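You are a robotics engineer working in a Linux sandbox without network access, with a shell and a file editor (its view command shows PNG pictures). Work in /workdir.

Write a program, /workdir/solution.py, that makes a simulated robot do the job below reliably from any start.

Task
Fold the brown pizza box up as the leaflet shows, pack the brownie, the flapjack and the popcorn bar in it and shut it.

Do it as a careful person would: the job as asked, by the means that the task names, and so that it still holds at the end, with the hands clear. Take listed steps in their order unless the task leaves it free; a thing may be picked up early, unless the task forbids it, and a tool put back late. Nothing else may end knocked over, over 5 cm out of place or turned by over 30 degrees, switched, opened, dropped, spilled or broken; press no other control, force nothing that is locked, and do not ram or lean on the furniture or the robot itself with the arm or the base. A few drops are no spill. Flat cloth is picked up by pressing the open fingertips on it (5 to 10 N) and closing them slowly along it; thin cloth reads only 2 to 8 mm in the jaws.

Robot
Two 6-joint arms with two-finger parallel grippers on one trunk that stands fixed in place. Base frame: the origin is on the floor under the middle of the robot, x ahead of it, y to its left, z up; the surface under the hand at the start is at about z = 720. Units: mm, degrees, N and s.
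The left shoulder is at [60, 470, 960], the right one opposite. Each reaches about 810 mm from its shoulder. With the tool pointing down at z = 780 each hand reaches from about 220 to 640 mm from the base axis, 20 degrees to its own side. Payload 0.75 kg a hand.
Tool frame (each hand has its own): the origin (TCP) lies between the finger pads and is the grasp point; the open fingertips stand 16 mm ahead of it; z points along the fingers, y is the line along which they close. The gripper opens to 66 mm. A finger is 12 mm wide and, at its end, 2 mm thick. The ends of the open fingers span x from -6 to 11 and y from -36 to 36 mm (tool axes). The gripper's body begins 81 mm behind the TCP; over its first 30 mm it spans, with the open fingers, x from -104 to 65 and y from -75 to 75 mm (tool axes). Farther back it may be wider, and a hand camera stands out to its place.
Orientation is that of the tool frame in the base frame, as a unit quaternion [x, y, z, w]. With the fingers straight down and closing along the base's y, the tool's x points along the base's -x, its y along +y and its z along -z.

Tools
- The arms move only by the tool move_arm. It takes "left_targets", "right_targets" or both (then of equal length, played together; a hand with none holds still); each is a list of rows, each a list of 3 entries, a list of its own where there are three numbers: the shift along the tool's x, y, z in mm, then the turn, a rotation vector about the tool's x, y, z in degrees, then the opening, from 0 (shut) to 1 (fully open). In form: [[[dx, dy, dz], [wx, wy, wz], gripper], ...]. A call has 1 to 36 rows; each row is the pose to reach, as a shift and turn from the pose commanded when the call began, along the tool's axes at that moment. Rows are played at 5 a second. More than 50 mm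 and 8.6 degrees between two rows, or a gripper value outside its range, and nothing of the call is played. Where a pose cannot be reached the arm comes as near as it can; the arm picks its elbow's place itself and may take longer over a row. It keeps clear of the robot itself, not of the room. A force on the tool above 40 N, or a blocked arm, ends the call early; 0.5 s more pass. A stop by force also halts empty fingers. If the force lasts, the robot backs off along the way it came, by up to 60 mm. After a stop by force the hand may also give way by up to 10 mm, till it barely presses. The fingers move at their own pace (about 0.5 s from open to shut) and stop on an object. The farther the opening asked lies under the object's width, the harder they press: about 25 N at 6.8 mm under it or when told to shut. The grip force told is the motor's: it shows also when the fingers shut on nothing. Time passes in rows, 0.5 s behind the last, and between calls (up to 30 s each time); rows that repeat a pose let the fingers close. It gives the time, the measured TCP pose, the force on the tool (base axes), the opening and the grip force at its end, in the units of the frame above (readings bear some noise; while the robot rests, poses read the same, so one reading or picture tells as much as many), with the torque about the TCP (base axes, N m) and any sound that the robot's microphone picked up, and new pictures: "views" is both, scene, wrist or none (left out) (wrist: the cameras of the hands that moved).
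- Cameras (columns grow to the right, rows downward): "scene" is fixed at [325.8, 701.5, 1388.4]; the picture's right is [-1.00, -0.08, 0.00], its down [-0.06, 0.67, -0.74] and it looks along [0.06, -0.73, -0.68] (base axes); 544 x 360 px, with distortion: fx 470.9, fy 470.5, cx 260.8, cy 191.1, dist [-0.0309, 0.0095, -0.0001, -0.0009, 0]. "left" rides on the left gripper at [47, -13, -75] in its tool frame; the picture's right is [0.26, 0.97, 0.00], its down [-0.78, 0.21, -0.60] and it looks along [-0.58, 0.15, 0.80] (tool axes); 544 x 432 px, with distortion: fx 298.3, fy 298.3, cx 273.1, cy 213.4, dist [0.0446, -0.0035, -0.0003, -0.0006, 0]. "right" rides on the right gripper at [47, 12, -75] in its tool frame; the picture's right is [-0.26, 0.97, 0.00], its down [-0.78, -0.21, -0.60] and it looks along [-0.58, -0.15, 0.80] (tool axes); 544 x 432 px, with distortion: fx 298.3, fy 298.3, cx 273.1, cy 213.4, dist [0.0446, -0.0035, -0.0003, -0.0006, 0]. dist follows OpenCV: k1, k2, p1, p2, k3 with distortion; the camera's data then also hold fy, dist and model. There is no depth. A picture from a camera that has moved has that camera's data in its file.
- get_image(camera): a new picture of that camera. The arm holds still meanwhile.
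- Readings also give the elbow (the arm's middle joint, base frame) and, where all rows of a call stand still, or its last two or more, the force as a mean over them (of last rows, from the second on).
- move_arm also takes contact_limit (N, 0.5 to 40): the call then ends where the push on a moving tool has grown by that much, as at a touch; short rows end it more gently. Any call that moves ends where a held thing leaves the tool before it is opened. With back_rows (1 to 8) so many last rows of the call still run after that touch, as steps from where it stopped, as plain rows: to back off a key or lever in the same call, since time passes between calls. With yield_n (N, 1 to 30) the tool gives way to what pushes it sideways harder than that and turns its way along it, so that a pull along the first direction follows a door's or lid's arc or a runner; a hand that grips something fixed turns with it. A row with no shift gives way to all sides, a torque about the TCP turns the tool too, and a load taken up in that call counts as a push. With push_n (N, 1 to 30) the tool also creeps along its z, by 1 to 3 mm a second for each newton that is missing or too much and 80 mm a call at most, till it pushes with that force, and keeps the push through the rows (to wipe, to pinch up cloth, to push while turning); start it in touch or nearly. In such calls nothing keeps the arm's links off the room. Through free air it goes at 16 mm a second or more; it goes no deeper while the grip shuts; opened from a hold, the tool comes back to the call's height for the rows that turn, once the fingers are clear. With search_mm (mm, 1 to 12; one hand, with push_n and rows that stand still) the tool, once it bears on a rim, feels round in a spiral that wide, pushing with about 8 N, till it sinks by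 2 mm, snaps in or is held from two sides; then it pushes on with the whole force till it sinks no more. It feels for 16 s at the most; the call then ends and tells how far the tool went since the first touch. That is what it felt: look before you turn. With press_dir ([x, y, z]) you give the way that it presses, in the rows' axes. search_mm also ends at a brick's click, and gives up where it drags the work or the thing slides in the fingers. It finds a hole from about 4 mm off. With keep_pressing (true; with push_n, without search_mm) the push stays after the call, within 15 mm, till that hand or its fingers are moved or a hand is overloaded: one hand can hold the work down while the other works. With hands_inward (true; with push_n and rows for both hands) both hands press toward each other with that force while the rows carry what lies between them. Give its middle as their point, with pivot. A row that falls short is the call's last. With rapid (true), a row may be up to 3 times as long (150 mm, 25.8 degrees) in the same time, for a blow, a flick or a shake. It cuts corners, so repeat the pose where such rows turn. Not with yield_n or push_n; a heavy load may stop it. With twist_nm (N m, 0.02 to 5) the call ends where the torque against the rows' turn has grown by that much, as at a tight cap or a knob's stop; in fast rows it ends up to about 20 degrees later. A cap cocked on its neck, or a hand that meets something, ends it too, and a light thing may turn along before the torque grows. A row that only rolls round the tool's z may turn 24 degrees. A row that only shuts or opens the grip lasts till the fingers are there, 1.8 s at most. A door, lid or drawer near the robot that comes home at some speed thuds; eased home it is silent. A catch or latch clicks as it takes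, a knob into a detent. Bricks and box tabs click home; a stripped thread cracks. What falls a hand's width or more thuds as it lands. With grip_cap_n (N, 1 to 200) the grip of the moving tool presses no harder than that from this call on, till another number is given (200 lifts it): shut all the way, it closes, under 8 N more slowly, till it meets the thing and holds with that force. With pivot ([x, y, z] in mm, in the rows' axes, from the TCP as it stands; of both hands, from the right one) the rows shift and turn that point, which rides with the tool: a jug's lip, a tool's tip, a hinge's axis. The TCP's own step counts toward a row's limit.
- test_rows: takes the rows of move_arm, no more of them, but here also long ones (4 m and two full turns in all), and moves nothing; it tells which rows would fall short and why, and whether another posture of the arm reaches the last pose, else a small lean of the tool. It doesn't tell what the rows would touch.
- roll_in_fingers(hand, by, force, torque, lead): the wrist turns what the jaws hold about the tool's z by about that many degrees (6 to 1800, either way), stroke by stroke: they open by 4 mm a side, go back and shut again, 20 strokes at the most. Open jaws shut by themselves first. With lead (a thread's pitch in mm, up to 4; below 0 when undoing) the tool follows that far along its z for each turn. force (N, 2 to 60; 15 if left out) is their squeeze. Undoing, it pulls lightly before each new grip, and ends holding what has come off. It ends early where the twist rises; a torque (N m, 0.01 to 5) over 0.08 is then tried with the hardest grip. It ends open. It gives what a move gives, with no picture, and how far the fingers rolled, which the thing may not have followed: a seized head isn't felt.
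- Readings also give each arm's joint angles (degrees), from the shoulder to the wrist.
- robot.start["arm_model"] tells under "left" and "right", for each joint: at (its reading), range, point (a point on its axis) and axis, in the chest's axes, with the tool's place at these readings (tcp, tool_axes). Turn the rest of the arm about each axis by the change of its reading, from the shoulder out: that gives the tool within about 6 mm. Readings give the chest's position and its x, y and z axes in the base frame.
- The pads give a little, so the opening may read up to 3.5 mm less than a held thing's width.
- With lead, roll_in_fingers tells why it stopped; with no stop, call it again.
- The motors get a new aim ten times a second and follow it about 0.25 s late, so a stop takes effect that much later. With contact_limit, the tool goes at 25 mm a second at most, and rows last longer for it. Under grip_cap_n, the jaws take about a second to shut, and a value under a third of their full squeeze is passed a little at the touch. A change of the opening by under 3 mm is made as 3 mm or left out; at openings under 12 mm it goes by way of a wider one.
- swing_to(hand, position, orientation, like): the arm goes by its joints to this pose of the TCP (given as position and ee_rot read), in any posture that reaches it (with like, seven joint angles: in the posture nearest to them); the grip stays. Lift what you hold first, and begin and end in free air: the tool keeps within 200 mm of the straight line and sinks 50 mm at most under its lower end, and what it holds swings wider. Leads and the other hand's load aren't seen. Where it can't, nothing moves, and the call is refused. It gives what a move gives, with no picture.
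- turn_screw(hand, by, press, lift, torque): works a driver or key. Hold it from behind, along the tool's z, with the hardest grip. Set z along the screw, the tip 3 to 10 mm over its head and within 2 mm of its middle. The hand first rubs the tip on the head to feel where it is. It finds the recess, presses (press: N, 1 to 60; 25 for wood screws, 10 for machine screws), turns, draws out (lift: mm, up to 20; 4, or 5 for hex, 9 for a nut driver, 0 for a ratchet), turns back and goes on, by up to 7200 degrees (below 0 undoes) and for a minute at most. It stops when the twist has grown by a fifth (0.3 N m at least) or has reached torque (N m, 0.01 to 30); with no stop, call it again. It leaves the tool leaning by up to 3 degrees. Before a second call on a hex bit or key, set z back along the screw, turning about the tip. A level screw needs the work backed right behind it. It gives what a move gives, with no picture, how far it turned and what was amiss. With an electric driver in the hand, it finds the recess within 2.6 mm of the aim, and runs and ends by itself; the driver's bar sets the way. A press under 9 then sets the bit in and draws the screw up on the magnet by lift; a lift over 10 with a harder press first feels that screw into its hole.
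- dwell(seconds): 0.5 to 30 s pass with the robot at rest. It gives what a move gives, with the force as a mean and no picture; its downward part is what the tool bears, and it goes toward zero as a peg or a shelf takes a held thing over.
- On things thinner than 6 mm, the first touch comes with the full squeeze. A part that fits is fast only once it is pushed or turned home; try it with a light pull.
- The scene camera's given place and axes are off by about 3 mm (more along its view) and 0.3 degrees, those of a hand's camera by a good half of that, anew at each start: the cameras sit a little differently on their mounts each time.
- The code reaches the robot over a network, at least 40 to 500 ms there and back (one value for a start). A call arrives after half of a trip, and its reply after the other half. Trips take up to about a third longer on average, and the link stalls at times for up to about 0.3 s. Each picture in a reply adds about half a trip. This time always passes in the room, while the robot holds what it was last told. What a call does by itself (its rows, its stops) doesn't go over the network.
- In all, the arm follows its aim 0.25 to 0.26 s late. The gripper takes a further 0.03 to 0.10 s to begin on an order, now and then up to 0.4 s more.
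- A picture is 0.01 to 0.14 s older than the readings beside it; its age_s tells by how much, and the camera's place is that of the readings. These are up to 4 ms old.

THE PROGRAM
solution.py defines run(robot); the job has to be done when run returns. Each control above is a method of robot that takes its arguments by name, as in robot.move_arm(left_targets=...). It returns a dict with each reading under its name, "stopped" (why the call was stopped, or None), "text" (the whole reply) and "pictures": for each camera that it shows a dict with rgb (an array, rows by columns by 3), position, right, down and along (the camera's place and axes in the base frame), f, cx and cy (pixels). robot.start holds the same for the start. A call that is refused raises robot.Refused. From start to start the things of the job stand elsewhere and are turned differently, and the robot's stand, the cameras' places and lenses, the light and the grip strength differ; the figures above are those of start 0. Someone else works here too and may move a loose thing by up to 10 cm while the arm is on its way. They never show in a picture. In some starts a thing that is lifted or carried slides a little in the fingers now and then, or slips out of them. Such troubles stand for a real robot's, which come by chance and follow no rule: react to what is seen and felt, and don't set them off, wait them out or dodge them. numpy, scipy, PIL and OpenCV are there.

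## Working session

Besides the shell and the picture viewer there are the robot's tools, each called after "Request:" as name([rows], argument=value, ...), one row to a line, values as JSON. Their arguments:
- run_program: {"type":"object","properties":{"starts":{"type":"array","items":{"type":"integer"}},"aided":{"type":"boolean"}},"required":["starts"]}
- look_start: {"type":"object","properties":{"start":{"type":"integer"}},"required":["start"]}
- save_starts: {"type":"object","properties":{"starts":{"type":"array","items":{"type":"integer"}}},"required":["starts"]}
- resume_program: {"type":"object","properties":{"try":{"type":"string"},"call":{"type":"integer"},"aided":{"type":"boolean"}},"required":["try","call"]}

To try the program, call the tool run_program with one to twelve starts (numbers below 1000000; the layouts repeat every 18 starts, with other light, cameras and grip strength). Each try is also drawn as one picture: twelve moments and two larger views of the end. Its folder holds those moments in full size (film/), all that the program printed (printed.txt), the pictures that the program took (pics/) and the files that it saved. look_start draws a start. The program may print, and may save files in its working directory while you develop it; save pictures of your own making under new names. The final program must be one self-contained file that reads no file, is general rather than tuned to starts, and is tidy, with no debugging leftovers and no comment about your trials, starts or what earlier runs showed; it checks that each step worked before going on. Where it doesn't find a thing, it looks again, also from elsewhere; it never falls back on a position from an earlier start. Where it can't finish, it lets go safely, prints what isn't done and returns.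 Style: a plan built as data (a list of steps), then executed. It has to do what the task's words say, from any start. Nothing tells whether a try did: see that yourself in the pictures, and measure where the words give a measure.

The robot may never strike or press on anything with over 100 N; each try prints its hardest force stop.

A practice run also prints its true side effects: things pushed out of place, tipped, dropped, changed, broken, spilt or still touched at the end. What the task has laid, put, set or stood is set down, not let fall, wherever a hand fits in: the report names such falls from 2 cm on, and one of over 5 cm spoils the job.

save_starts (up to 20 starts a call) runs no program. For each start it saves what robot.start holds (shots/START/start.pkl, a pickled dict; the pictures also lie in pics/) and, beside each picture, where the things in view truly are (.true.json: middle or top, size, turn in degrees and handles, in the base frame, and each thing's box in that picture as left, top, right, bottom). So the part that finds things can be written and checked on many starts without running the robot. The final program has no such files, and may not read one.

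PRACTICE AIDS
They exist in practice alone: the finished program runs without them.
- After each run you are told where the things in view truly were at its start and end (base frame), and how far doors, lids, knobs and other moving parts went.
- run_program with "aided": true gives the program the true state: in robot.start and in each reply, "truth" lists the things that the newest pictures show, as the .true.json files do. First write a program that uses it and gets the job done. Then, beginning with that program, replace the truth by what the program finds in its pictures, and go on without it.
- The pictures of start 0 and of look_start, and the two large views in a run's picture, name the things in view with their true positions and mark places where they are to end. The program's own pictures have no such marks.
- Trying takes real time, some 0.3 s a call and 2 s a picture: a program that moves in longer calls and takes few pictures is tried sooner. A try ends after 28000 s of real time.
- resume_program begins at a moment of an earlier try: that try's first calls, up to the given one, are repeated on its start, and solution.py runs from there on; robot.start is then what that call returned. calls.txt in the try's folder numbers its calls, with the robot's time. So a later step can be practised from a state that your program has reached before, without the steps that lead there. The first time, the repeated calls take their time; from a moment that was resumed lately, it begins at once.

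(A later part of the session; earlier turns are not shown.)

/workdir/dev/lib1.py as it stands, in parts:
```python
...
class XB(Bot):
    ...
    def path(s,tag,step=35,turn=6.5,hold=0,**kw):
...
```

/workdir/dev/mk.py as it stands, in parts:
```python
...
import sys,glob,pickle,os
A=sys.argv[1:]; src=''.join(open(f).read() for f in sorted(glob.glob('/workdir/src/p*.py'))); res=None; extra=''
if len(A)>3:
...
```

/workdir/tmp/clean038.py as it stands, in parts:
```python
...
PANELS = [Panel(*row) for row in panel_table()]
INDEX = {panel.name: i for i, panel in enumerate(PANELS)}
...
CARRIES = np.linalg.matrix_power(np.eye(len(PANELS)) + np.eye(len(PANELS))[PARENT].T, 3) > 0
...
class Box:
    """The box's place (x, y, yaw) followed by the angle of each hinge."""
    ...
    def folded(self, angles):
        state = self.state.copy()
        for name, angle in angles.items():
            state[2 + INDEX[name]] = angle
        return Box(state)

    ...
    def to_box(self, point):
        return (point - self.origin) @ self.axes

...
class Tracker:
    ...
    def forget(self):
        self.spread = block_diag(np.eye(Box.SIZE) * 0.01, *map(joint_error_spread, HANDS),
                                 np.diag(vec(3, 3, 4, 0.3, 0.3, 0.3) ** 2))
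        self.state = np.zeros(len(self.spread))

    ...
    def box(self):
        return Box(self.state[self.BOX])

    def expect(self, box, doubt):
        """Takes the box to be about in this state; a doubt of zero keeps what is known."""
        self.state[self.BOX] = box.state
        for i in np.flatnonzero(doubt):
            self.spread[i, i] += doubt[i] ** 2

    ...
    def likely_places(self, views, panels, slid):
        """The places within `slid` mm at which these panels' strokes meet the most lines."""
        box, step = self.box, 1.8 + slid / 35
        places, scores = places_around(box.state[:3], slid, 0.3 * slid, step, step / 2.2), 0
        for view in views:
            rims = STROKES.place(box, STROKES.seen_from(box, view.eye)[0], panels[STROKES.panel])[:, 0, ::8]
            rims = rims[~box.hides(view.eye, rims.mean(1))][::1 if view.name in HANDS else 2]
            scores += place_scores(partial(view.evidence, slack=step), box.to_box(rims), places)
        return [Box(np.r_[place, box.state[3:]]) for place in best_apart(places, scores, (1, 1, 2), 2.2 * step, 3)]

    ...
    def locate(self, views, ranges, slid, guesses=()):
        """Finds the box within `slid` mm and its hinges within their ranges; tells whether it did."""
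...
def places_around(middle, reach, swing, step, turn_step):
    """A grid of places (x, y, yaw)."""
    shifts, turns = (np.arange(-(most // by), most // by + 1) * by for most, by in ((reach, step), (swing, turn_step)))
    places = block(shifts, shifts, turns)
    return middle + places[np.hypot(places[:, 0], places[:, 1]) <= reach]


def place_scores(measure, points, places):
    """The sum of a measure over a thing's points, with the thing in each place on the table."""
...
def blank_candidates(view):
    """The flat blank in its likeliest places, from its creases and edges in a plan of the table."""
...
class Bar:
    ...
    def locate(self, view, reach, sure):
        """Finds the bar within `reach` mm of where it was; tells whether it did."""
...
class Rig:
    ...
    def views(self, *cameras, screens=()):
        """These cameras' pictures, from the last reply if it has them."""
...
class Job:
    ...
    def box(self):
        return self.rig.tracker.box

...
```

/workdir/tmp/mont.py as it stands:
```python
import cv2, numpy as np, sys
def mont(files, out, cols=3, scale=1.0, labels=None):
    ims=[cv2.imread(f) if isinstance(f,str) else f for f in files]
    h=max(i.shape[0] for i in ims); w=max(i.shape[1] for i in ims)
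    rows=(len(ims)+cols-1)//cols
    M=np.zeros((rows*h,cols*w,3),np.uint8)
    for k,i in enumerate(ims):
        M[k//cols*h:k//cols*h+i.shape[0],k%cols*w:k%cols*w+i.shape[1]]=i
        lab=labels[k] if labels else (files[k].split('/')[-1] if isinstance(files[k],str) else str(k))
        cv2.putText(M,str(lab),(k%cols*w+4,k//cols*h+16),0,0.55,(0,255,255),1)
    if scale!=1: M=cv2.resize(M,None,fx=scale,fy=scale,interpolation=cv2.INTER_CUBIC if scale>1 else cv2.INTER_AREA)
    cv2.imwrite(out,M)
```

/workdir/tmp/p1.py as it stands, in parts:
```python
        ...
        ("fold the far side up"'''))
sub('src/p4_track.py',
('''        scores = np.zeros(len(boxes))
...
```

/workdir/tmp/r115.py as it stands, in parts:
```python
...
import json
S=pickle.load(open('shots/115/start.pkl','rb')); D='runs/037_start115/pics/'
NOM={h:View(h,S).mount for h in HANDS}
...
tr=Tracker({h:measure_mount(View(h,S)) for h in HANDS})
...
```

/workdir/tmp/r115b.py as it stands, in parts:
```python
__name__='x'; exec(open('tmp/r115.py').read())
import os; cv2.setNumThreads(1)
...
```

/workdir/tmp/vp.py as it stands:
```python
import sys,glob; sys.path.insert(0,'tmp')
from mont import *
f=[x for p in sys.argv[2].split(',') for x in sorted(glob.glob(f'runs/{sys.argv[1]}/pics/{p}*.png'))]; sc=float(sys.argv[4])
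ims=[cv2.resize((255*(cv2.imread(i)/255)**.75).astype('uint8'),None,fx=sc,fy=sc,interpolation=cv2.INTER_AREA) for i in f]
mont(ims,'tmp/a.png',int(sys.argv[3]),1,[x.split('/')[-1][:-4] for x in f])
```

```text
start 130: the program ran to its end; ended at 1728 s after 648 calls; force stops 1, the hardest at 42 N; side effects: none; picture: runs/039_start130/film.png
truly, at the start (base frame, mm): brown pizza box middle [356.0, -246.0, 721.0], turned -166.0 degrees; brownie middle [484.0, 246.0, 736.0], turned 162.0 degrees; brown pizza box inside top [357.0, -247.0, 723.0], turned -166.0 degrees; flapjack middle [460.0, 180.0, 736.0], turned 158.0 degrees; popcorn bar middle [436.0, 114.0, 736.0], turned 161.0 degrees; brown pizza box front wall middle [329.0, -133.0, 721.0], turned to -0.0 degrees (shut 90.0, open 0.0); small baking tray middle [460.0, 180.0, 723.0], turned 160.0 degrees; brown pizza box wall top middle [322.0, -106.0, 721.0], turned to -0.0 degrees (shut 90.0, open 0.0); brown pizza box inner wall middle [315.0, -79.0, 721.0], turned to 0.0 degrees (shut 90.0, open 0.0); brown pizza box left front ear middle [436.0, -105.0, 721.0], turned to -0.0 degrees (shut 90.0, open 0.0); brown pizza box right side middle [249.0, -272.0, 721.0], turned to 0.0 degrees (shut 90.0, open 0.0); brown pizza box left side middle [464.0, -219.0, 721.0], turned to 0.0 degrees (shut 90.0, open 0.0); brown pizza box back wall middle [384.0, -358.0, 721.0], turned to -0.0 degrees (shut 90.0, open 0.0); brown pizza box right back ear middle [277.0, -385.0, 721.0], turned to 0.0 degrees (shut 90.0, open 0.0); brown pizza box left back ear middle [492.0, -331.0, 721.0], turned to 0.0 degrees (shut 90.0, open 0.0); leaflet middle [668.0, -218.0, 853.0], turned -80.0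 degrees
truly, at the end (base frame, mm): brown pizza box inside top [399.0, -50.0, 723.0], turned -177.0 degrees; brown pizza box wall top middle [395.0, 40.0, 771.0], turned to 88.6 degrees (shut 90.0, open 0.0); brown pizza box front wall middle [394.0, 43.0, 746.0], turned to 89.4 degrees (shut 90.0, open 0.0); brown pizza box lid flap middle [395.0, 32.0, 750.0], turned to 86.9 degrees (shut 90.0, open 0.0); brown pizza box inner wall middle [395.0, 36.0, 747.0], turned to 90.6 degrees (shut 90.0, open 0.0); brown pizza box lid middle [399.0, -56.0, 770.0], turned to 92.8 degrees (shut 90.0, open 0.0); small baking tray middle [460.0, 180.0, 723.0], turned 160.0 degrees; brown pizza box left lid wing middle [480.0, -49.0, 751.0], turned to 93.1 degrees (shut 90.0, open 0.0); brown pizza box right lid wing middle [317.0, -56.0, 751.0], turned to 91.4 degrees (shut 90.0, open 0.0); brown pizza box left side middle [485.0, -44.0, 746.0], turned to 91.2 degrees (shut 90.0, open 0.0); brown pizza box right side middle [313.0, -52.0, 746.0], turned to 91.3 degrees (shut 90.0, open 0.0); brown pizza box back wall middle [403.0, -141.0, 746.0], turned to 87.5 degrees (shut 90.0, open 0.0); leaflet middle [668.0, -218.0, 853.0], turned -80.0 degrees
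truly, parts that move: brown pizza box front wall turns from 90 (shut) to 0 (open) degrees: -0 at the start, -0.4 to 90.6 on the way, 89.4 at the end; brown pizza box wall top turns from 90 (shut) to 0 (open) degrees: -0 at the start, -0 to 98.5 on the way, 88.6 at the end; brown pizza box inner wall turns from 90 (shut) to 0 (open) degrees: 0 at the start, -0.9 to 108.9 on the way, 90.6 at the end; brown pizza box left front ear turns from 90 (shut) to 0 (open) degrees: -0 at the start, -18.2 to 160.8 on the way, 89.6 at the end; brown pizza box right side turns from 90 (shut) to 0 (open) degrees: 0 at the start, 0 to 154.4 on the way, 91.3 at the end; brown pizza box left side turns from 90 (shut) to 0 (open) degrees: 0 at the start, 0 to 142.7 on the way, 91.2 at the end; brown pizza box back wall turns from 90 (shut) to 0 (open) degrees: -0 at the start, -0.3 to 90.6 on the way, 87.5 at the end; brown pizza box right back ear turns from 90 (shut) to 0 (open) degrees: 0 at the start, -57.6 to 169.5 on the way, 90 at the end
The box is folded, packed and shut.

start 131: the program crashed; ended at 1751 s after 676 calls; force stops 2, the hardest at 43 N; side effects: none; picture: runs/039_start131/film.png
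truly, at the start (base frame, mm): brown pizza box middle [291.0, -183.0, 721.0], turned -160.0 degrees; brownie middle [431.0, 243.0, 736.0], turned 135.0 degrees; brown pizza box inside top [292.0, -184.0, 723.0], turned -160.0 degrees; flapjack middle [380.0, 195.0, 736.0], turned 131.0 degrees; popcorn bar middle [329.0, 147.0, 736.0], turned 134.0 degrees; small baking tray middle [380.0, 195.0, 723.0], turned 133.0 degrees; brown pizza box left side middle [395.0, -144.0, 721.0], turned to 0.0 degrees (shut 90.0, open 0.0); brown pizza box left front ear middle [355.0, -34.0, 721.0], turned to -0.0 degrees (shut 90.0, open 0.0); brown pizza box front wall middle [251.0, -74.0, 721.0], turned to -0.0 degrees (shut 90.0, open 0.0); brown pizza box wall top middle [241.0, -47.0, 721.0], turned to -0.0 degrees (shut 90.0, open 0.0); brown pizza box inner wall middle [232.0, -22.0, 721.0], turned to 0.0 degrees (shut 90.0, open 0.0); brown pizza box left back ear middle [435.0, -253.0, 721.0], turned to 0.0 degrees (shut 90.0, open 0.0); brown pizza box back wall middle [331.0, -292.0, 721.0], turned to -0.0 degrees (shut 90.0, open 0.0); leaflet middle [620.0, -257.0, 853.0], turned -96.0 degrees; brown pizza box right back ear middle [227.0, -330.0, 721.0], turned to 0.0 degrees (shut 90.0, open 0.0); brown pizza box left lid wing middle [465.0, -364.0, 721.0], turned to 0.0 degrees (shut 90.0, open 0.0)
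truly, at the end (base frame, mm): brown pizza box middle [366.0, -69.0, 721.0], turned -177.0 degrees; brownie middle [373.0, -126.0, 735.0], turned 1.0 degrees; brown pizza box inside top [366.0, -70.0, 723.0], turned -177.0 degrees; flapjack middle [372.0, -76.0, 735.0], turned 3.0 degrees; popcorn bar middle [373.0, -28.0, 735.0], turned 4.0 degrees; brown pizza box wall top middle [362.0, 20.0, 771.0], turned to 87.8 degrees (shut 90.0, open 0.0); brown pizza box front wall middle [361.0, 23.0, 746.0], turned to 89.4 degrees (shut 90.0, open 0.0); brown pizza box inner wall middle [362.0, 16.0, 747.0], turned to 91.3 degrees (shut 90.0, open 0.0); brown pizza box left side middle [452.0, -64.0, 746.0], turned to 91.1 degrees (shut 90.0, open 0.0); brown pizza box right side middle [281.0, -74.0, 746.0], turned to 91.6 degrees (shut 90.0, open 0.0); brown pizza box right lid wing middle [295.0, -250.0, 828.0], turned to 92.0 degrees (shut 90.0, open 0.0); brown pizza box left lid wing middle [460.0, -240.0, 828.0], turned to 83.2 degrees (shut 90.0, open 0.0); brown pizza box lid middle [377.0, -258.0, 813.0], turned to 19.1 degrees (shut 90.0, open 0.0); brown pizza box right back ear middle [313.0, -158.0, 745.0], turned to 93.5 degrees (shut 90.0, open 0.0); brown pizza box lid flap middle [379.0, -299.0, 894.0], turned to 82.5 degrees (shut 90.0, open 0.0); brown pizza box left back ear middle [430.0, -152.0, 745.0], turned to 93.9 degrees (shut 90.0, open 0.0)
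truly, parts that move: brown pizza box left side turns from 90 (shut) to 0 (open) degrees: 0 at the start, 0 to 158 on the way, 91.1 at the end; brown pizza box left front ear turns from 90 (shut) to 0 (open) degrees: -0 at the start, -69 to 163.8 on the way, 89.6 at the end; brown pizza box front wall turns from 90 (shut) to 0 (open) degrees: -0 at the start, -0.1 to 90.5 on the way, 89.4 at the end; brown pizza box wall top turns from 90 (shut) to 0 (open) degrees: -0 at the start, -0 to 98.4 on the way, 87.8 at the end; brown pizza box inner wall turns from 90 (shut) to 0 (open) degrees: 0 at the start, 0 to 107.9 on the way, 91.3 at the end; brown pizza box left back ear turns from 90 (shut) to 0 (open) degrees: 0 at the start, -69 to 172 on the way, 93.9 at the end; brown pizza box back wall turns from 90 (shut) to 0 (open) degrees: -0 at the start, -0.4 to 91 on the way, 31.1 at the end; brown pizza box right back ear turns from 90 (shut) to 0 (open) degrees: 0 at the start, -28 to 172 on the way, 93.5 at the end
ning: Mean of empty slice.
  scale = self.lens[0, 0] / np.linalg.norm(ends.reshape(-1, 3)[::7] - self.eye, axis=1).mean()
  ret = ret.dtype.type(ret / rcount)
Traceback (most recent call last):
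  File "solution.py", line 2317, in run
    job.carry_out(plan[0][1])
    ~~~~~~~~~~~~~^^^^^^^^^^^^
  File "solution.py", line 2285, in carry_out
    self.attempt(manoeuvre)
    ~~~~~~~~~~~~^^^^^^^^^^^
  File "solution.py", line 2251, in attempt
    manoeuvre.perform(self, way.hand, way.how)
    ~~~~~~~~~~~~~~~~~^^^^^^^^^^^^^^^^^^^^^^^^^
  File "solution.py", line 1859, in perform
    job.finish(hand, [raised(hand, last, 200), raised(hand, last.but(opening=FULL_OPEN), 230)],
    ~~~~~~~~~~^^^^^^^^^^^^^^^^^^^^^^^^^^^^^^^^^^^^^^^^^^^^^^^^^^^^^^^^^^^^^^^^^^^^^^^^^^^^^^^^^
  File "solution.py", line 2262, in finish
    self.look(["scene"], ranges, earlier=views)
    ~~~~~~~~~^^^^^^^^^^^^^^^^^^^^^^^^^^^^^^^^^^
  File "solution.py", line 2204, in look
    if rig.tracker.locate([*earlier, *rig.views(*cameras)], ranges, slid):
       ~~~~~~~~~~~~~~~~~~^^^^^^^^^^^^^^^^^^^^^^^^^^^^^^^^^^^^^^^^^^^^^^^^
  File "solution.py", line 666, in locate
    for box in guesses or (self.likely_places(views, fixed, slid) if slid > 5 else [self.box]):
                           ~~~~~~~~~~~~~~~~~~^^^^^^^^^^^^^^^^^^^^
  File "solution.py", line 613, in likely_places
    scores += place_scores(partial(view.evidence, slack=step), box.to_box(rims), places)
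              ~~~~~~~~~~~~^^^^^^^^^^^^^^^^^^^^^^^^^^^^^^^^^^^^^^^^^^^^^^^^^^^^^^^^^^^^^^
  File "solution.py", line 692, in place_scores
    scores[which] = measure(origins.reshape(-1, *[1] * (points.ndim - 1), 3) + points @ turn(Z, yaw).T).sum(1)
                    ~~~~~~~^^^^^^^^^^^^^^^^^^^^^^^^^^^^^^^^^^^^^^^^^^^^^^^^^^^^^^^^^^^^^^^^^^^^^^^^^^^^
  File "solution.py", line 400, in evidence
    chart = self.chart(int(np.clip(round(0.5 + slack * scale / 2), 1, 5)))
                                   ~~~~~^^^^^^^^^^^^^^^^^^^^^^^^^
ValueError: cannot convert float NaN to integer

start 132: the program ran to its end; ended at 1375 s after 536 calls; force stops 0; side effects: none; picture: runs/039_start132/film.png
truly, at the start (base frame, mm): brown pizza box middle [306.0, -83.0, 721.0], turned -153.0 degrees; brownie middle [392.0, 375.0, 736.0], turned 109.0 degrees; brown pizza box inside top [307.0, -85.0, 723.0], turned -153.0 degrees; flapjack middle [325.0, 355.0, 736.0], turned 104.0 degrees; popcorn bar middle [258.0, 335.0, 736.0], turned 107.0 degrees; small baking tray middle [325.0, 355.0, 723.0], turned 106.0 degrees; brown pizza box left side middle [405.0, -33.0, 721.0], turned to 0.0 degrees (shut 90.0, open 0.0); brown pizza box left front ear middle [351.0, 72.0, 721.0], turned to -0.0 degrees (shut 90.0, open 0.0); brown pizza box front wall middle [253.0, 20.0, 721.0], turned to -0.0 degrees (shut 90.0, open 0.0); brown pizza box wall top middle [240.0, 45.0, 721.0], turned to -0.0 degrees (shut 90.0, open 0.0); brown pizza box inner wall middle [228.0, 69.0, 721.0], turned to 0.0 degrees (shut 90.0, open 0.0); brown pizza box left back ear middle [458.0, -136.0, 721.0], turned to 0.0 degrees (shut 90.0, open 0.0); leaflet middle [609.0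, -11.0, 853.0], turned -82.0 degrees; brown pizza box back wall middle [359.0, -187.0, 721.0], turned to -0.0 degrees (shut 90.0, open 0.0); brown pizza box right side middle [207.0, -134.0, 721.0], turned to 0.0 degrees (shut 90.0, open 0.0); brown pizza box right back ear middle [260.0, -237.0, 721.0], turned to 0.0 degrees (shut 90.0, open 0.0)
truly, at the end (base frame, mm): brown pizza box inside top [404.0, -38.0, 723.0], turned 179.0 degrees; brown pizza box wall top middle [406.0, 53.0, 771.0], turned to 88.3 degrees (shut 90.0, open 0.0); brown pizza box front wall middle [406.0, 56.0, 746.0], turned to 89.4 degrees (shut 90.0, open 0.0); brown pizza box lid flap middle [406.0, 44.0, 748.0], turned to 86.5 degrees (shut 90.0, open 0.0); brown pizza box inner wall middle [406.0, 49.0, 747.0], turned to 90.8 degrees (shut 90.0, open 0.0); brown pizza box lid middle [404.0, -43.0, 769.0], turned to 93.2 degrees (shut 90.0, open 0.0); brown pizza box left lid wing middle [484.0, -42.0, 750.0], turned to 94.7 degrees (shut 90.0, open 0.0); brown pizza box right lid wing middle [323.0, -38.0, 750.0], turned to 92.8 degrees (shut 90.0, open 0.0); brown pizza box left side middle [490.0, -38.0, 746.0], turned to 91.5 degrees (shut 90.0, open 0.0); brown pizza box right side middle [317.0, -34.0, 746.0], turned to 89.6 degrees (shut 90.0, open 0.0); brown pizza box back wall middle [402.0, -129.0, 746.0], turned to 87.5 degrees (shut 90.0, open 0.0); leaflet middle [609.0, -11.0, 853.0], turned -82.0 degrees; small baking tray middle [325.0, 355.0, 723.0], turned 106.0 degrees
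truly, parts that move: brown pizza box left side turns from 90 (shut) to 0 (open) degrees: 0 at the start, 0 to 159.2 on the way, 91.5 at the end; brown pizza box left front ear turns from 90 (shut) to 0 (open) degrees: -0 at the start, -73.2 to 160.5 on the way, 89.6 at the end; brown pizza box front wall turns from 90 (shut) to 0 (open) degrees: -0 at the start, -0.2 to 90.5 on the way, 89.4 at the end; brown pizza box wall top turns from 90 (shut) to 0 (open) degrees: -0 at the start, -0 to 98.3 on the way, 88.3 at the end; brown pizza box inner wall turns from 90 (shut) to 0 (open) degrees: 0 at the start, -1.4 to 109.1 on the way, 90.8 at the end; brown pizza box left back ear turns from 90 (shut) to 0 (open) degrees: 0 at the start, -73.2 to 172 on the way, 91.8 at the end; brown pizza box back wall turns from 90 (shut) to 0 (open) degrees: -0 at the start, -0.5 to 90.5 on the way, 87.5 at the end; brown pizza box right side turns from 90 (shut) to 0 (open) degrees: 0 at the start, 0 to 146.8 on the way, 89.6 at the end
The box is folded, packed and shut.

start 133: the program ran to its end; ended at 1307 s after 557 calls; force stops 0; side effects: none; picture: runs/039_start133/film.png
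truly, at the start (base frame, mm): brown pizza box middle [298.0, 31.0, 721.0], turned 148.0 degrees; brownie middle [232.0, 301.0, 736.0], turned -74.0 degrees; brown pizza box inside top [297.0, 30.0, 723.0], turned 148.0 degrees; flapjack middle [300.0, 318.0, 736.0], turned -78.0 degrees; popcorn bar middle [368.0, 335.0, 736.0], turned -75.0 degrees; brown pizza box right side middle [204.0, 90.0, 721.0], turned to 0.0 degrees (shut 90.0, open 0.0); brown pizza box back wall middle [236.0, -67.0, 721.0], turned to -0.0 degrees (shut 90.0, open 0.0); brown pizza box left side middle [392.0, -28.0, 721.0], turned to -0.0 degrees (shut 90.0, open 0.0); brown pizza box front wall middle [360.0, 130.0, 721.0], turned to -0.0 degrees (shut 90.0, open 0.0); brown pizza box left back ear middle [331.0, -126.0, 721.0], turned to 0.0 degrees (shut 90.0, open 0.0); brown pizza box wall top middle [375.0, 153.0, 721.0], turned to -0.0 degrees (shut 90.0, open 0.0); brown pizza box right front ear middle [267.0, 190.0, 721.0], turned to -0.0 degrees (shut 90.0, open 0.0); brown pizza box left front ear middle [455.0, 72.0, 721.0], turned to -0.0 degrees (shut 90.0, open 0.0); brown pizza box inner wall middle [389.0, 177.0, 721.0], turned to -0.0 degrees (shut 90.0, open 0.0); brown pizza box lid middle [177.0, -161.0, 721.0], turned to -0.0 degrees (shut 90.0, open 0.0); brown pizza box left lid wing middle [261.0, -218.0, 721.0], turned to 0.0 degrees (shut 90.0, open 0.0)
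truly, at the end (base frame, mm): brown pizza box inside top [373.0, 12.0, 723.0], turned 163.0 degrees; brown pizza box wall top middle [400.0, 98.0, 771.0], turned to 88.4 degrees (shut 90.0, open 0.0); brown pizza box lid flap middle [397.0, 90.0, 750.0], turned to 87.1 degrees (shut 90.0, open 0.0); brown pizza box front wall middle [401.0, 101.0, 746.0], turned to 89.4 degrees (shut 90.0, open 0.0); brown pizza box inner wall middle [399.0, 94.0, 747.0], turned to 90.7 degrees (shut 90.0, open 0.0); brown pizza box lid middle [371.0, 7.0, 770.0], turned to 92.5 degrees (shut 90.0, open 0.0); brown pizza box left lid wing middle [450.0, -14.0, 751.0], turned to 92.4 degrees (shut 90.0, open 0.0); brown pizza box right lid wing middle [295.0, 34.0, 751.0], turned to 92.1 degrees (shut 90.0, open 0.0); brown pizza box left side middle [455.0, -12.0, 746.0], turned to 91.5 degrees (shut 90.0, open 0.0); brown pizza box right side middle [291.0, 39.0, 746.0], turned to 89.6 degrees (shut 90.0, open 0.0); brown pizza box back wall middle [346.0, -75.0, 746.0], turned to 87.4 degrees (shut 90.0, open 0.0); leaflet middle [596.0, -35.0, 853.0], turned -93.0 degrees; small baking tray middle [300.0, 318.0, 723.0], turned -76.0 degrees
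truly, parts that move: brown pizza box right side turns from 90 (shut) to 0 (open) degrees: 0 at the start, 0 to 147.2 on the way, 89.6 at the end; brown pizza box back wall turns from 90 (shut) to 0 (open) degrees: -0 at the start, -0.3 to 90.5 on the way, 87.4 at the end; brown pizza box left side turns from 90 (shut) to 0 (open) degrees: -0 at the start, -0 to 158 on the way, 91.5 at the end; brown pizza box front wall turns from 90 (shut) to 0 (open) degrees: -0 at the start, -0.1 to 90.5 on the way, 89.4 at the end; brown pizza box left back ear turns from 90 (shut) to 0 (open) degrees: 0 at the start, -68.8 to 171.1 on the way, 90 at the end; brown pizza box wall top turns from 90 (shut) to 0 (open) degrees: -0 at the start, -0 to 98.4 on the way, 88.4 at the end; brown pizza box right front ear turns from 90 (shut) to 0 (open) degrees: -0 at the start, -29.9 to 164.9 on the way, 89.6 at the end; brown pizza box left front ear turns from 90 (shut) to 0 (open) degrees: -0 at the start, -68.9 to 164.1 on the way, 89.6 at the end
The box is folded, packed and shut.

start 134: the program ran to its end; ended at 1923 s after 747 calls; force stops 4, the hardest at 62 N; side effects: none; picture: runs/039_start134/film.png
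truly, at the start (base frame, mm): brown pizza box middle [327.0, -141.0, 721.0], turned 154.0 degrees; brownie middle [301.0, 289.0, 736.0], turned -130.0 degrees; brown pizza box inside top [327.0, -142.0, 723.0], turned 154.0 degrees; flapjack middle [354.0, 243.0, 736.0], turned -134.0 degrees; popcorn bar middle [406.0, 196.0, 736.0], turned -131.0 degrees; brown pizza box front wall middle [379.0, -36.0, 721.0], turned to -0.0 degrees (shut 90.0, open 0.0); brown pizza box wall top middle [391.0, -11.0, 721.0], turned to -0.0 degrees (shut 90.0, open 0.0); brown pizza box inner wall middle [403.0, 13.0, 721.0], turned to 0.0 degrees (shut 90.0, open 0.0); brown pizza box right front ear middle [280.0, 14.0, 721.0], turned to -0.0 degrees (shut 90.0, open 0.0); small baking tray middle [354.0, 243.0, 723.0], turned -132.0 degrees; brown pizza box left front ear middle [479.0, -84.0, 721.0], turned to -0.0 degrees (shut 90.0, open 0.0); brown pizza box right side middle [228.0, -91.0, 721.0], turned to 0.0 degrees (shut 90.0, open 0.0); brown pizza box left side middle [427.0, -190.0, 721.0], turned to 0.0 degrees (shut 90.0, open 0.0); brown pizza box back wall middle [276.0, -245.0, 721.0], turned to -0.0 degrees (shut 90.0, open 0.0); leaflet middle [632.0, -166.0, 853.0], turned -88.0 degrees; brown pizza box left back ear middle [376.0, -293.0, 721.0], turned to 0.0 degrees (shut 90.0, open 0.0)
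truly, at the end (base frame, mm): brown pizza box inside top [403.0, -23.0, 723.0], turned -178.0 degrees; brown pizza box wall top middle [399.0, 67.0, 771.0], turned to 85.7 degrees (shut 90.0, open 0.0); brown pizza box lid flap middle [399.0, 59.0, 750.0], turned to 87.2 degrees (shut 90.0, open 0.0); brown pizza box front wall middle [399.0, 70.0, 746.0], turned to 89.4 degrees (shut 90.0, open 0.0); brown pizza box inner wall middle [399.0, 63.0, 747.0], turned to 93.5 degrees (shut 90.0, open 0.0); brown pizza box lid middle [403.0, -28.0, 770.0], turned to 92.4 degrees (shut 90.0, open 0.0); brown pizza box left lid wing middle [484.0, -22.0, 751.0], turned to 94.1 degrees (shut 90.0, open 0.0); brown pizza box right lid wing middle [322.0, -29.0, 751.0], turned to 92.6 degrees (shut 90.0, open 0.0); brown pizza box left side middle [489.0, -18.0, 746.0], turned to 91.4 degrees (shut 90.0, open 0.0); brown pizza box right side middle [316.0, -25.0, 746.0], turned to 89.6 degrees (shut 90.0, open 0.0); small baking tray middle [354.0, 243.0, 723.0], turned -132.0 degrees; brown pizza box back wall middle [407.0, -114.0, 746.0], turned to 87.5 degrees (shut 90.0, open 0.0); leaflet middle [633.0, -166.0, 853.0], turned -88.0 degrees
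truly, parts that move: brown pizza box front wall turns from 90 (shut) to 0 (open) degrees: -0 at the start, -0.1 to 90.6 on the way, 89.4 at the end; brown pizza box wall top turns from 90 (shut) to 0 (open) degrees: -0 at the start, -0 to 98.3 on the way, 85.7 at the end; brown pizza box inner wall turns from 90 (shut) to 0 (open) degrees: 0 at the start, -1.4 to 107.7 on the way, 93.5 at the end; brown pizza box right front ear turns from 90 (shut) to 0 (open) degrees: -0 at the start, -27.9 to 161.3 on the way, 89.6 at the end; brown pizza box left front ear turns from 90 (shut) to 0 (open) degrees: -0 at the start, -31.5 to 158.4 on the way, 89.6 at the end; brown pizza box right side turns from 90 (shut) to 0 (open) degrees: 0 at the start, 0 to 146.7 on the way, 89.6 at the end; brown pizza box left side turns from 90 (shut) to 0 (open) degrees: 0 at the start, 0 to 147.6 on the way, 91.4 at the end; brown pizza box back wall turns from 90 (shut) to 0 (open) degrees: -0 at the start, -0.6 to 90.6 on the way, 87.5 at the end
The box is folded, packed and shut.

start 135: the program ran to its end; ended at 1376 s after 571 calls; force stops 0; side effects: none; picture: runs/039_start135/film.png
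truly, at the start (base frame, mm): brown pizza box middle [382.0, -154.0, 721.0], turned 170.0 degrees; brownie middle [358.0, 233.0, 736.0], turned -87.0 degrees; brown pizza box inside top [381.0, -156.0, 723.0], turned 170.0 degrees; flapjack middle [428.0, 234.0, 736.0], turned -91.0 degrees; popcorn bar middle [498.0, 235.0, 736.0], turned -88.0 degrees; small baking tray middle [428.0, 234.0, 723.0], turned -89.0 degrees; brown pizza box right side middle [272.0, -134.0, 721.0], turned to 0.0 degrees (shut 90.0, open 0.0); brown pizza box right front ear middle [294.0, -19.0, 721.0], turned to -0.0 degrees (shut 90.0, open 0.0); brown pizza box front wall middle [403.0, -40.0, 721.0], turned to -0.0 degrees (shut 90.0, open 0.0); brown pizza box wall top middle [408.0, -13.0, 721.0], turned to -0.0 degrees (shut 90.0, open 0.0); brown pizza box inner wall middle [413.0, 14.0, 721.0], turned to 0.0 degrees (shut 90.0, open 0.0); brown pizza box right back ear middle [252.0, -248.0, 721.0], turned to 0.0 degrees (shut 90.0, open 0.0); brown pizza box back wall middle [361.0, -269.0, 721.0], turned to -0.0 degrees (shut 90.0, open 0.0); brown pizza box left side middle [491.0, -174.0, 721.0], turned to 0.0 degrees (shut 90.0, open 0.0); brown pizza box left front ear middle [512.0, -59.0, 721.0], turned to -0.0 degrees (shut 90.0, open 0.0); brown pizza box left back ear middle [470.0, -288.0, 721.0], turned to 0.0 degrees (shut 90.0, open 0.0)
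truly, at the end (base frame, mm): brown pizza box inside top [390.0, -36.0, 723.0], turned -177.0 degrees; brown pizza box wall top middle [385.0, 54.0, 771.0], turned to 87.1 degrees (shut 90.0, open 0.0); brown pizza box lid flap middle [385.0, 46.0, 754.0], turned to 87.9 degrees (shut 90.0, open 0.0); brown pizza box front wall middle [384.0, 57.0, 746.0], turned to 89.4 degrees (shut 90.0, open 0.0); brown pizza box inner wall middle [385.0, 50.0, 747.0], turned to 92.1 degrees (shut 90.0, open 0.0); brown pizza box lid middle [390.0, -42.0, 772.0], turned to 91.5 degrees (shut 90.0, open 0.0); brown pizza box left lid wing middle [471.0, -33.0, 753.0], turned to 93.3 degrees (shut 90.0, open 0.0); brown pizza box right lid wing middle [310.0, -43.0, 753.0], turned to 95.1 degrees (shut 90.0, open 0.0); brown pizza box left side middle [475.0, -29.0, 746.0], turned to 91.5 degrees (shut 90.0, open 0.0); brown pizza box right side middle [303.0, -40.0, 746.0], turned to 89.6 degrees (shut 90.0, open 0.0); small baking tray middle [428.0, 237.0, 723.0], turned -89.0 degrees; brown pizza box back wall middle [395.0, -127.0, 746.0], turned to 87.4 degrees (shut 90.0, open 0.0); leaflet middle [701.0, -20.0, 853.0], turned -101.0 degrees
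truly, parts that move: brown pizza box right side turns from 90 (shut) to 0 (open) degrees: 0 at the start, 0 to 146.9 on the way, 89.6 at the end; brown pizza box right front ear turns from 90 (shut) to 0 (open) degrees: -0 at the start, -28.7 to 170.3 on the way, 89.6 at the end; brown pizza box front wall turns from 90 (shut) to 0 (open) degrees: -0 at the start, -1 to 90.5 on the way, 89.4 at the end; brown pizza box wall top turns from 90 (shut) to 0 (open) degrees: -0 at the start, -0 to 97.4 on the way, 87.1 at the end; brown pizza box inner wall turns from 90 (shut) to 0 (open) degrees: 0 at the start, -1.2 to 107.1 on the way, 92.1 at the end; brown pizza box right back ear turns from 90 (shut) to 0 (open) degrees: 0 at the start, -28.6 to 163 on the way, 89.4 at the end; brown pizza box back wall turns from 90 (shut) to 0 (open) degrees: -0 at the start, -0.3 to 90.5 on the way, 87.4 at the end; brown pizza box left side turns from 90 (shut) to 0 (open) degrees: 0 at the start, 0 to 158.5 on the way, 91.5 at the end
The box is folded, packed and shut.

start 136: the program ran to its end; ended at 1136 s after 467 calls; force stops 0; side effects: none; picture: runs/039_start136/film.png
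truly, at the start (base frame, mm): brown pizza box middle [418.0, -117.0, 721.0], turned 167.0 degrees; brownie middle [455.0, 348.0, 736.0], turned -121.0 degrees; brown pizza box inside top [418.0, -118.0, 723.0], turned 167.0 degrees; flapjack middle [514.0, 310.0, 736.0], turned -125.0 degrees; popcorn bar middle [573.0, 272.0, 736.0], turned -122.0 degrees; small baking tray middle [514.0, 310.0, 723.0], turned -123.0 degrees; brown pizza box right front ear middle [337.0, 23.0, 721.0], turned to -0.0 degrees (shut 90.0, open 0.0); brown pizza box right side middle [310.0, -92.0, 721.0], turned to 0.0 degrees (shut 90.0, open 0.0); brown pizza box front wall middle [445.0, -3.0, 721.0], turned to -0.0 degrees (shut 90.0, open 0.0); brown pizza box wall top middle [451.0, 24.0, 721.0], turned to -0.0 degrees (shut 90.0, open 0.0); brown pizza box inner wall middle [457.0, 51.0, 721.0], turned to 0.0 degrees (shut 90.0, open 0.0); brown pizza box right back ear middle [284.0, -204.0, 721.0], turned to 0.0 degrees (shut 90.0, open 0.0); brown pizza box back wall middle [392.0, -230.0, 721.0], turned to -0.0 degrees (shut 90.0, open 0.0); brown pizza box left front ear middle [553.0, -27.0, 721.0], turned to -0.0 degrees (shut 90.0, open 0.0); brown pizza box left side middle [527.0, -142.0, 721.0], turned to 0.0 degrees (shut 90.0, open 0.0); brown pizza box right lid wing middle [268.0, -319.0, 721.0], turned to 0.0 degrees (shut 90.0, open 0.0)
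truly, at the end (base frame, mm): brown pizza box inside top [408.0, -39.0, 723.0], turned 180.0 degrees; brown pizza box wall top middle [408.0, 51.0, 771.0], turned to 87.6 degrees (shut 90.0, open 0.0); brown pizza box front wall middle [408.0, 54.0, 746.0], turned to 89.4 degrees (shut 90.0, open 0.0); brown pizza box inner wall middle [408.0, 47.0, 747.0], turned to 91.5 degrees (shut 90.0, open 0.0); brown pizza box lid flap middle [408.0, 43.0, 747.0], turned to 86.2 degrees (shut 90.0, open 0.0); brown pizza box lid middle [408.0, -44.0, 769.0], turned to 93.6 degrees (shut 90.0, open 0.0); brown pizza box left lid wing middle [489.0, -42.0, 750.0], turned to 91.6 degrees (shut 90.0, open 0.0); brown pizza box right lid wing middle [328.0, -41.0, 750.0], turned to 94.8 degrees (shut 90.0, open 0.0); brown pizza box left side middle [494.0, -38.0, 746.0], turned to 91.3 degrees (shut 90.0, open 0.0); brown pizza box right side middle [321.0, -37.0, 746.0], turned to 89.6 degrees (shut 90.0, open 0.0); brown pizza box back wall middle [408.0, -130.0, 746.0], turned to 87.5 degrees (shut 90.0, open 0.0); small baking tray middle [514.0, 310.0, 723.0], turned -123.0 degrees; leaflet middle [750.0, -72.0, 853.0], turned -98.0 degrees
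truly, parts that move: brown pizza box right front ear turns from 90 (shut) to 0 (open) degrees: -0 at the start, -34.2 to 159.7 on the way, 89.6 at the end; brown pizza box right side turns from 90 (shut) to 0 (open) degrees: 0 at the start, 0 to 148.2 on the way, 89.6 at the end; brown pizza box front wall turns from 90 (shut) to 0 (open) degrees: -0 at the start, -1 to 90.5 on the way, 89.4 at the end; brown pizza box wall top turns from 90 (shut) to 0 (open) degrees: -0 at the start, -0 to 97.4 on the way, 87.6 at the end; brown pizza box inner wall turns from 90 (shut) to 0 (open) degrees: 0 at the start, -0.7 to 110.1 on the way, 91.5 at the end; brown pizza box right back ear turns from 90 (shut) to 0 (open) degrees: 0 at the start, -34.2 to 170.5 on the way, 89.7 at the end; brown pizza box back wall turns from 90 (shut) to 0 (open) degrees: -0 at the start, -0.4 to 90.6 on the way, 87.5 at the end; brown pizza box left front ear turns from 90 (shut) to 0 (open) degrees: -0 at the start, -30.7 to 162.6 on the way, 89.6 at the end
The box is folded, packed and shut.
```

```bash
cd /workdir; python3 - <<'E'
import glob
def rep(f,a,b):
    s=open(f).read(); assert s.count(a)==1,(f,a); open(f,'w').write(s.replace(a,b))
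rep('src/p4_track.py','places, scores = places_around(box.state[:3], slid, 0.3 * slid, step, step / 2.2), 0\n','places = places_around(box.state[:3], slid, 0.3 * slid, step, step / 2.2)\n        scores = np.zeros(len(places))\n')
rep('src/p4_track.py','            scores += place_scores(partial(view.evidence, slack=step), box.to_box(rims), places)\n','            if len(rims):\n                scores += place_scores(partial(view.evidence, slack=step), box.to_box(rims), places)\n')
s=''.join(open(f).read() for f in sorted(glob.glob('src/p*.py'))).rstrip()+'\n'
open('solution.py','w').write(s); open('tmp/clean040.py','w').write(s)
E
diff tmp/clean038.py solution.py
ls runs/039_start131/pics/*.png | xargs -n1 basename | sed 's/.png//; s/_left/L/; s/_right/R/; s/_scene/S/' | (head -22; echo ...) | tr '\n' ' '; ls runs/039_start131/pics/*.png | xargs -n1 basename | tail -12 | tr '\n' ' '; tail -28 runs/039_start131/calls.txt | tr '\n' '|'; grep swing runs/039_start13[014]/calls.txt | tr '\n' '|'
cat > tmp/m14.py <<'E'
import sys,glob; sys.path.insert(0,'tmp')
from mont import *
a=[];b=[];n=[]
for d in sorted(glob.glob('runs/039*')):
    f=sorted(glob.glob(d+'/pics/*_left.png')); s=sorted(glob.glob(d+'/pics/*_scene.png'))
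    g=lambda p:cv2.resize((255*(cv2.imread(p)/255)**.8).astype('uint8'),None,fx=.62,fy=.62,interpolation=cv2.INTER_AREA)
    a.append(g(f[-3])); b.append(g(s[-1])); n.append(d[9:])
mont(a[:5]+b[:5]+a[5:]+b[5:],'tmp/a.png',5,1,n[:5]*2+n[5:]*2)
E
python3 tmp/m14.py
```

```text
609c609,610
<         places, scores = places_around(box.state[:3], slid, 0.3 * slid, step, step / 2.2), 0
---
>         places = places_around(box.state[:3], slid, 0.3 * slid, step, step / 2.2)
>         scores = np.zeros(len(places))
613c614,615
<             scores += place_scores(partial(view.evidence, slack=step), box.to_box(rims), places)
---
>             if len(rims):
>                 scores += place_scores(partial(view.evidence, slack=step), box.to_box(rims), places)
000L 000R 000S 003R 004L 005S 008R 009S 012R 014R 017L 018S 020L 023L 026L 029R 035R 036S 039R 048R 050R 051S ... 674_scene.png 677_right.png 678_left.png 679_scene.png 681_right.png 685_right.png 686_scene.png 690_left.png 691_right.png 711_right.png 712_left.png 713_scene.png 649 1681.2 s get_image|650 1689.9 s move_arm|651 1698.0 s move_arm|652 1699.6 s move_arm|653 1699.8 s get_image|654 1700.3 s get_image|655 1703.0 s move_arm|656 1704.1 s move_arm|657 1706.4 s move_arm|658 1708.5 s move_arm|659 1710.0 s move_arm|660 1711.1 s move_arm|661 1712.7 s move_arm|662 1714.9 s move_arm|663 1716.1 s move_arm|664 1717.3 s move_arm|665 1718.5 s move_arm|666 1719.9 s move_arm|667 1727.9 s move_arm|668 1732.9 s move_arm|669 1735.2 s move_arm|670 1741.6 s move_arm|671 1744.0 s move_arm|672 1747.2 s move_arm|673 1749.3 s move_arm|674 1749.5 s get_image|675 1750.0 s get_image|676 1750.4 s get_image|runs/039_start130/calls.txt:1 1.4 s swing_to|runs/039_start130/calls.txt:2 2.6 s swing_to|runs/039_start130/calls.txt:318 929.2 s swing_to|runs/039_start130/calls.txt:320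 932.9 s swing_to|runs/039_start130/calls.txt:373 1073.3 s swing_to|runs/039_start130/calls.txt:375 1079.2 s swing_to|runs/039_start130/calls.txt:540 1504.8 s swing_to|runs/039_start130/calls.txt:546 1517.0 s swing_to|runs/039_start131/calls.txt:1 1.5 s swing_to|runs/039_start131/calls.txt:2 2.7 s swing_to|runs/039_start131/calls.txt:290 797.6 s swing_to|runs/039_start131/calls.txt:292 801.1 s swing_to|runs/039_start131/calls.txt:382 1024.3 s swing_to|runs/039_start131/calls.txt:384 1029.0 s swing_to|runs/039_start131/calls.txt:610 1582.6 s swing_to|runs/039_start131/calls.txt:612 1586.0 s swing_to|runs/039_start134/calls.txt:1 1.5 s swing_to|runs/039_start134/calls.txt:2 3.0 s swing_to|runs/039_start134/calls.txt:283 772.1 s swing_to|runs/039_start134/calls.txt:285 775.7 s swing_to|runs/039_start134/calls.txt:347 924.0 s swing_to|runs/039_start134/calls.txt:349 928.7 s swing_to|runs/039_start134/calls.txt:360 952.3 s swing_to|runs/039_start134/calls.txt:364 960.0 s swing_to|runs/039_start134/calls.txt:375 985.5 s swing_to|runs/039_start134/calls.txt:383 1001.6 s swing_to|runs/039_start134/calls.txt:386 1012.1 s swing_to|
```

View /workdir/tmp/a.png

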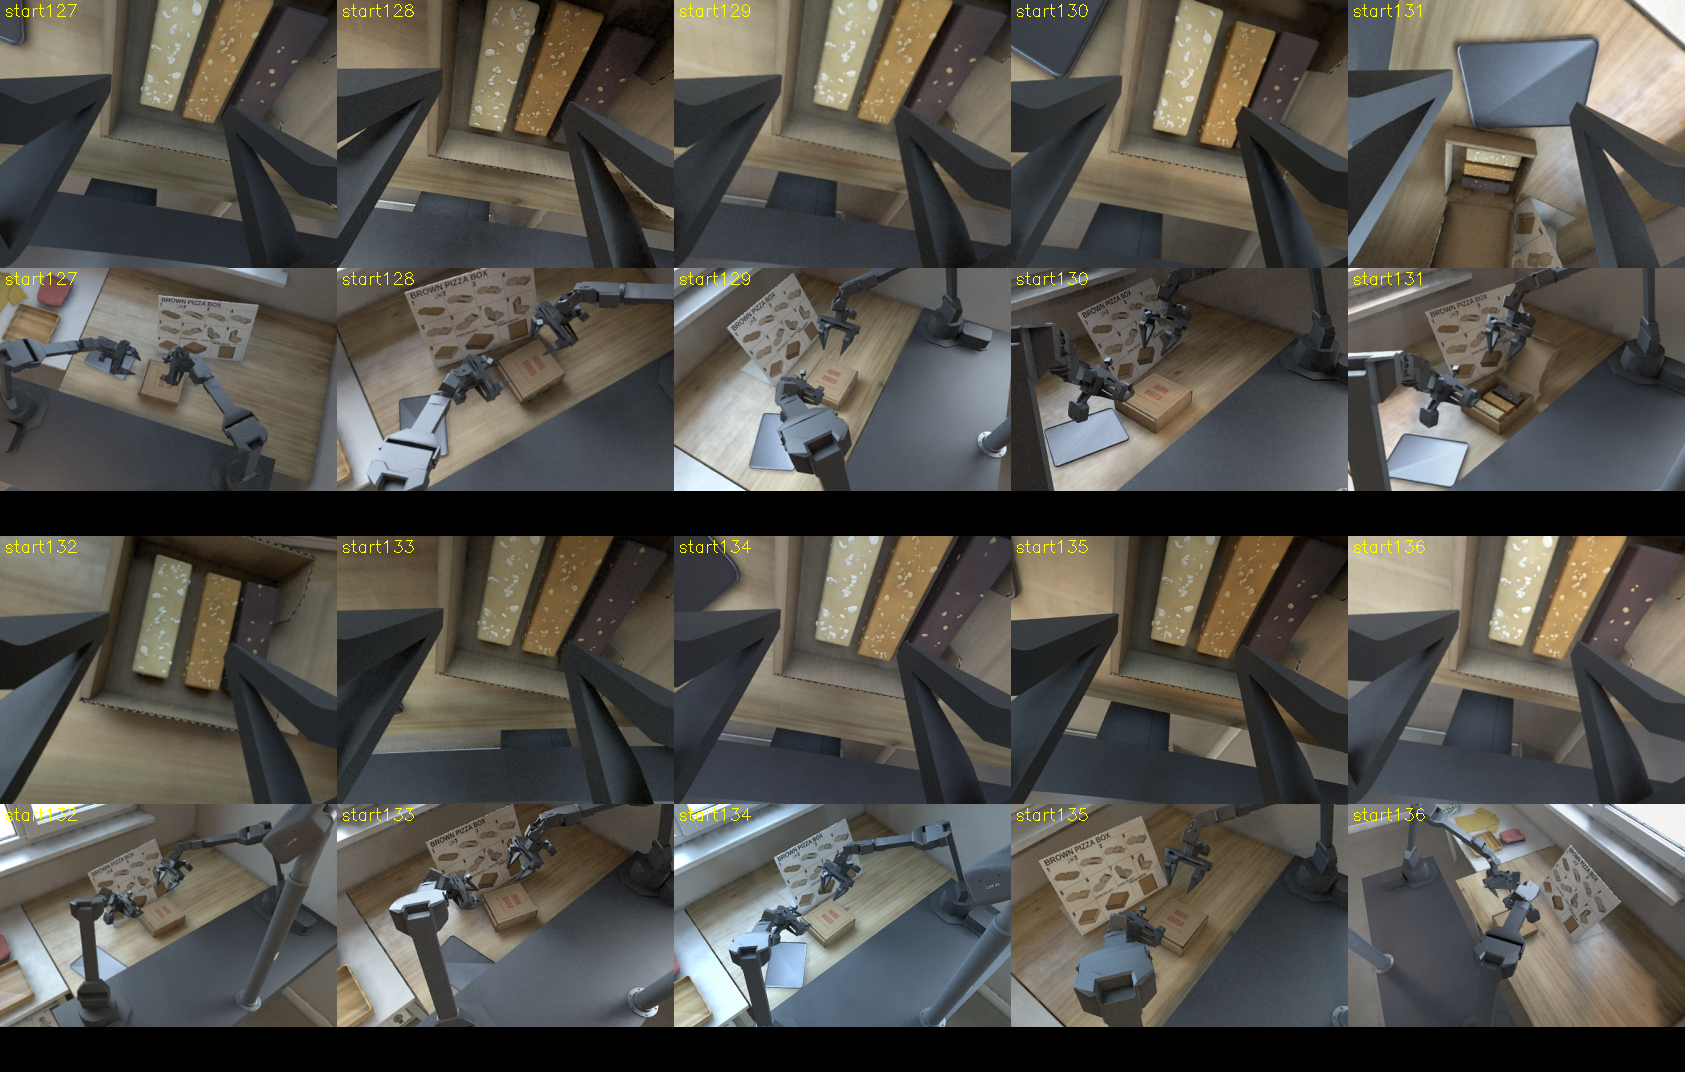

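Request:
save_starts(starts=[131])

```text
shots/131: start.pkl, pics/000_scene.true.json, pics/000_right.true.json, pics/000_left.true.json
```

```bash
cd /workdir; cat > tmp/r131.py <<'E'
__name__='x'; exec(open('tmp/r115.py').read().replace('shots/115','shots/131').replace('037_start115','039_start131'))
cv2.setNumThreads(1); import warnings; warnings.simplefilter('ignore')
OLD={}; exec(open('tmp/clean038.py').read(),OLD)
for n in (3,8):
    tr.forget(); v=views(tr,n,ctx=(4,)); ok=tr.locate(v,{},10,blank_candidates(v[0])); rep(ok,v)
    if ok: break
for ns,c in (((8,9),(4,)),((12,),(4,)),((14,),(4,)),((17,18),(14,)),((20,),(14,)),((23,),(14,))):
    v=views(tr,*ns,ctx=c); tr.locate(v,{},.1)
A={p.name:90 for p in PANELS[1:]}; A.update(back=28,lid=2,flap=80); R={'back':(20,91),'lid':(-2,95)}
tr.expect(Box(np.r_[370,-65,183,np.zeros(14)]).folded(A),np.r_[0,0,0,np.ones(14)])
for ns in ((677,678,679),(690,691)):
    v=views(tr,*ns); rep(tr.locate(v,{},60),v); print(tr.box['back'],tr.box['lid'])
st=tr.state.copy(),tr.spread.copy(); v=views(tr,711,712,713); fixed=~CARRIES[[INDEX[n] for n in R]].any(0)
for back,lid in ((None,None),(60,10),(75,15),(86,30),(90,50),(90,70)):
    tr.state,tr.spread=st[0].copy(),st[1].copy()
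    if back: tr.expect(tr.box.folded(dict(back=back,lid=lid)),[0])
    new=[b.state for b in tr.likely_places(v,fixed,36)]
    try: same=np.array_equal(new,[b.state for b in OLD['Tracker'].likely_places(tr,v,fixed,36)]); print(back,lid,'same as old:',same)
    except ValueError as e: same=None; print(back,lid,'old crashes:',e)
    if not same or not back: rep(tr.locate(v,R,36),v); print(' ->',tr.box['back'],tr.box['lid'])
E
timeout 170 python3 -u tmp/r131.py; python3 tmp/vp.py 039_start131 '67[2-9],68,69,71' 5 0.62
```

```text
True [ 297.2  -184.06  199.96] [100.84 111.  ] [array([100.84, 111.  ])]
True [418.78 -61.38 193.49] [142.35 275.  ] [array([ 60.89, 132.  ]), array([ 81.46, 143.  ])]
28.76697689713395 2.259323278925508
True [366.72 -67.64 183.35] [122.3 152. ] [array([40.65, 53.  ]), array([81.65, 99.  ])]
29.61162705975801 2.3184713683813047
None None same as old: True
True [366.83 -67.04 183.35] [174.21 196.  ] [array([133.7, 145. ]), array([40.51, 51.  ])]
 -> 25.538303770795768 28.845604685647878
60 10 same as old: True
75 15 same as old: True
86 30 same as old: True
90 50 old crashes: cannot convert float NaN to integer
True [366.57 -67.03 183.34] [173.81 196.  ] [array([131.78, 143.  ]), array([42.03, 53.  ])]
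 -> 24.983544739453848 29.440042591371093
90 70 old crashes: cannot convert float NaN to integer
True [367.12 -67.18 183.37] [173.88 193.  ] [array([131.89, 140.  ]), array([41.98, 53.  ])]
 -> 30.87379764695521 19.996378118556585
```

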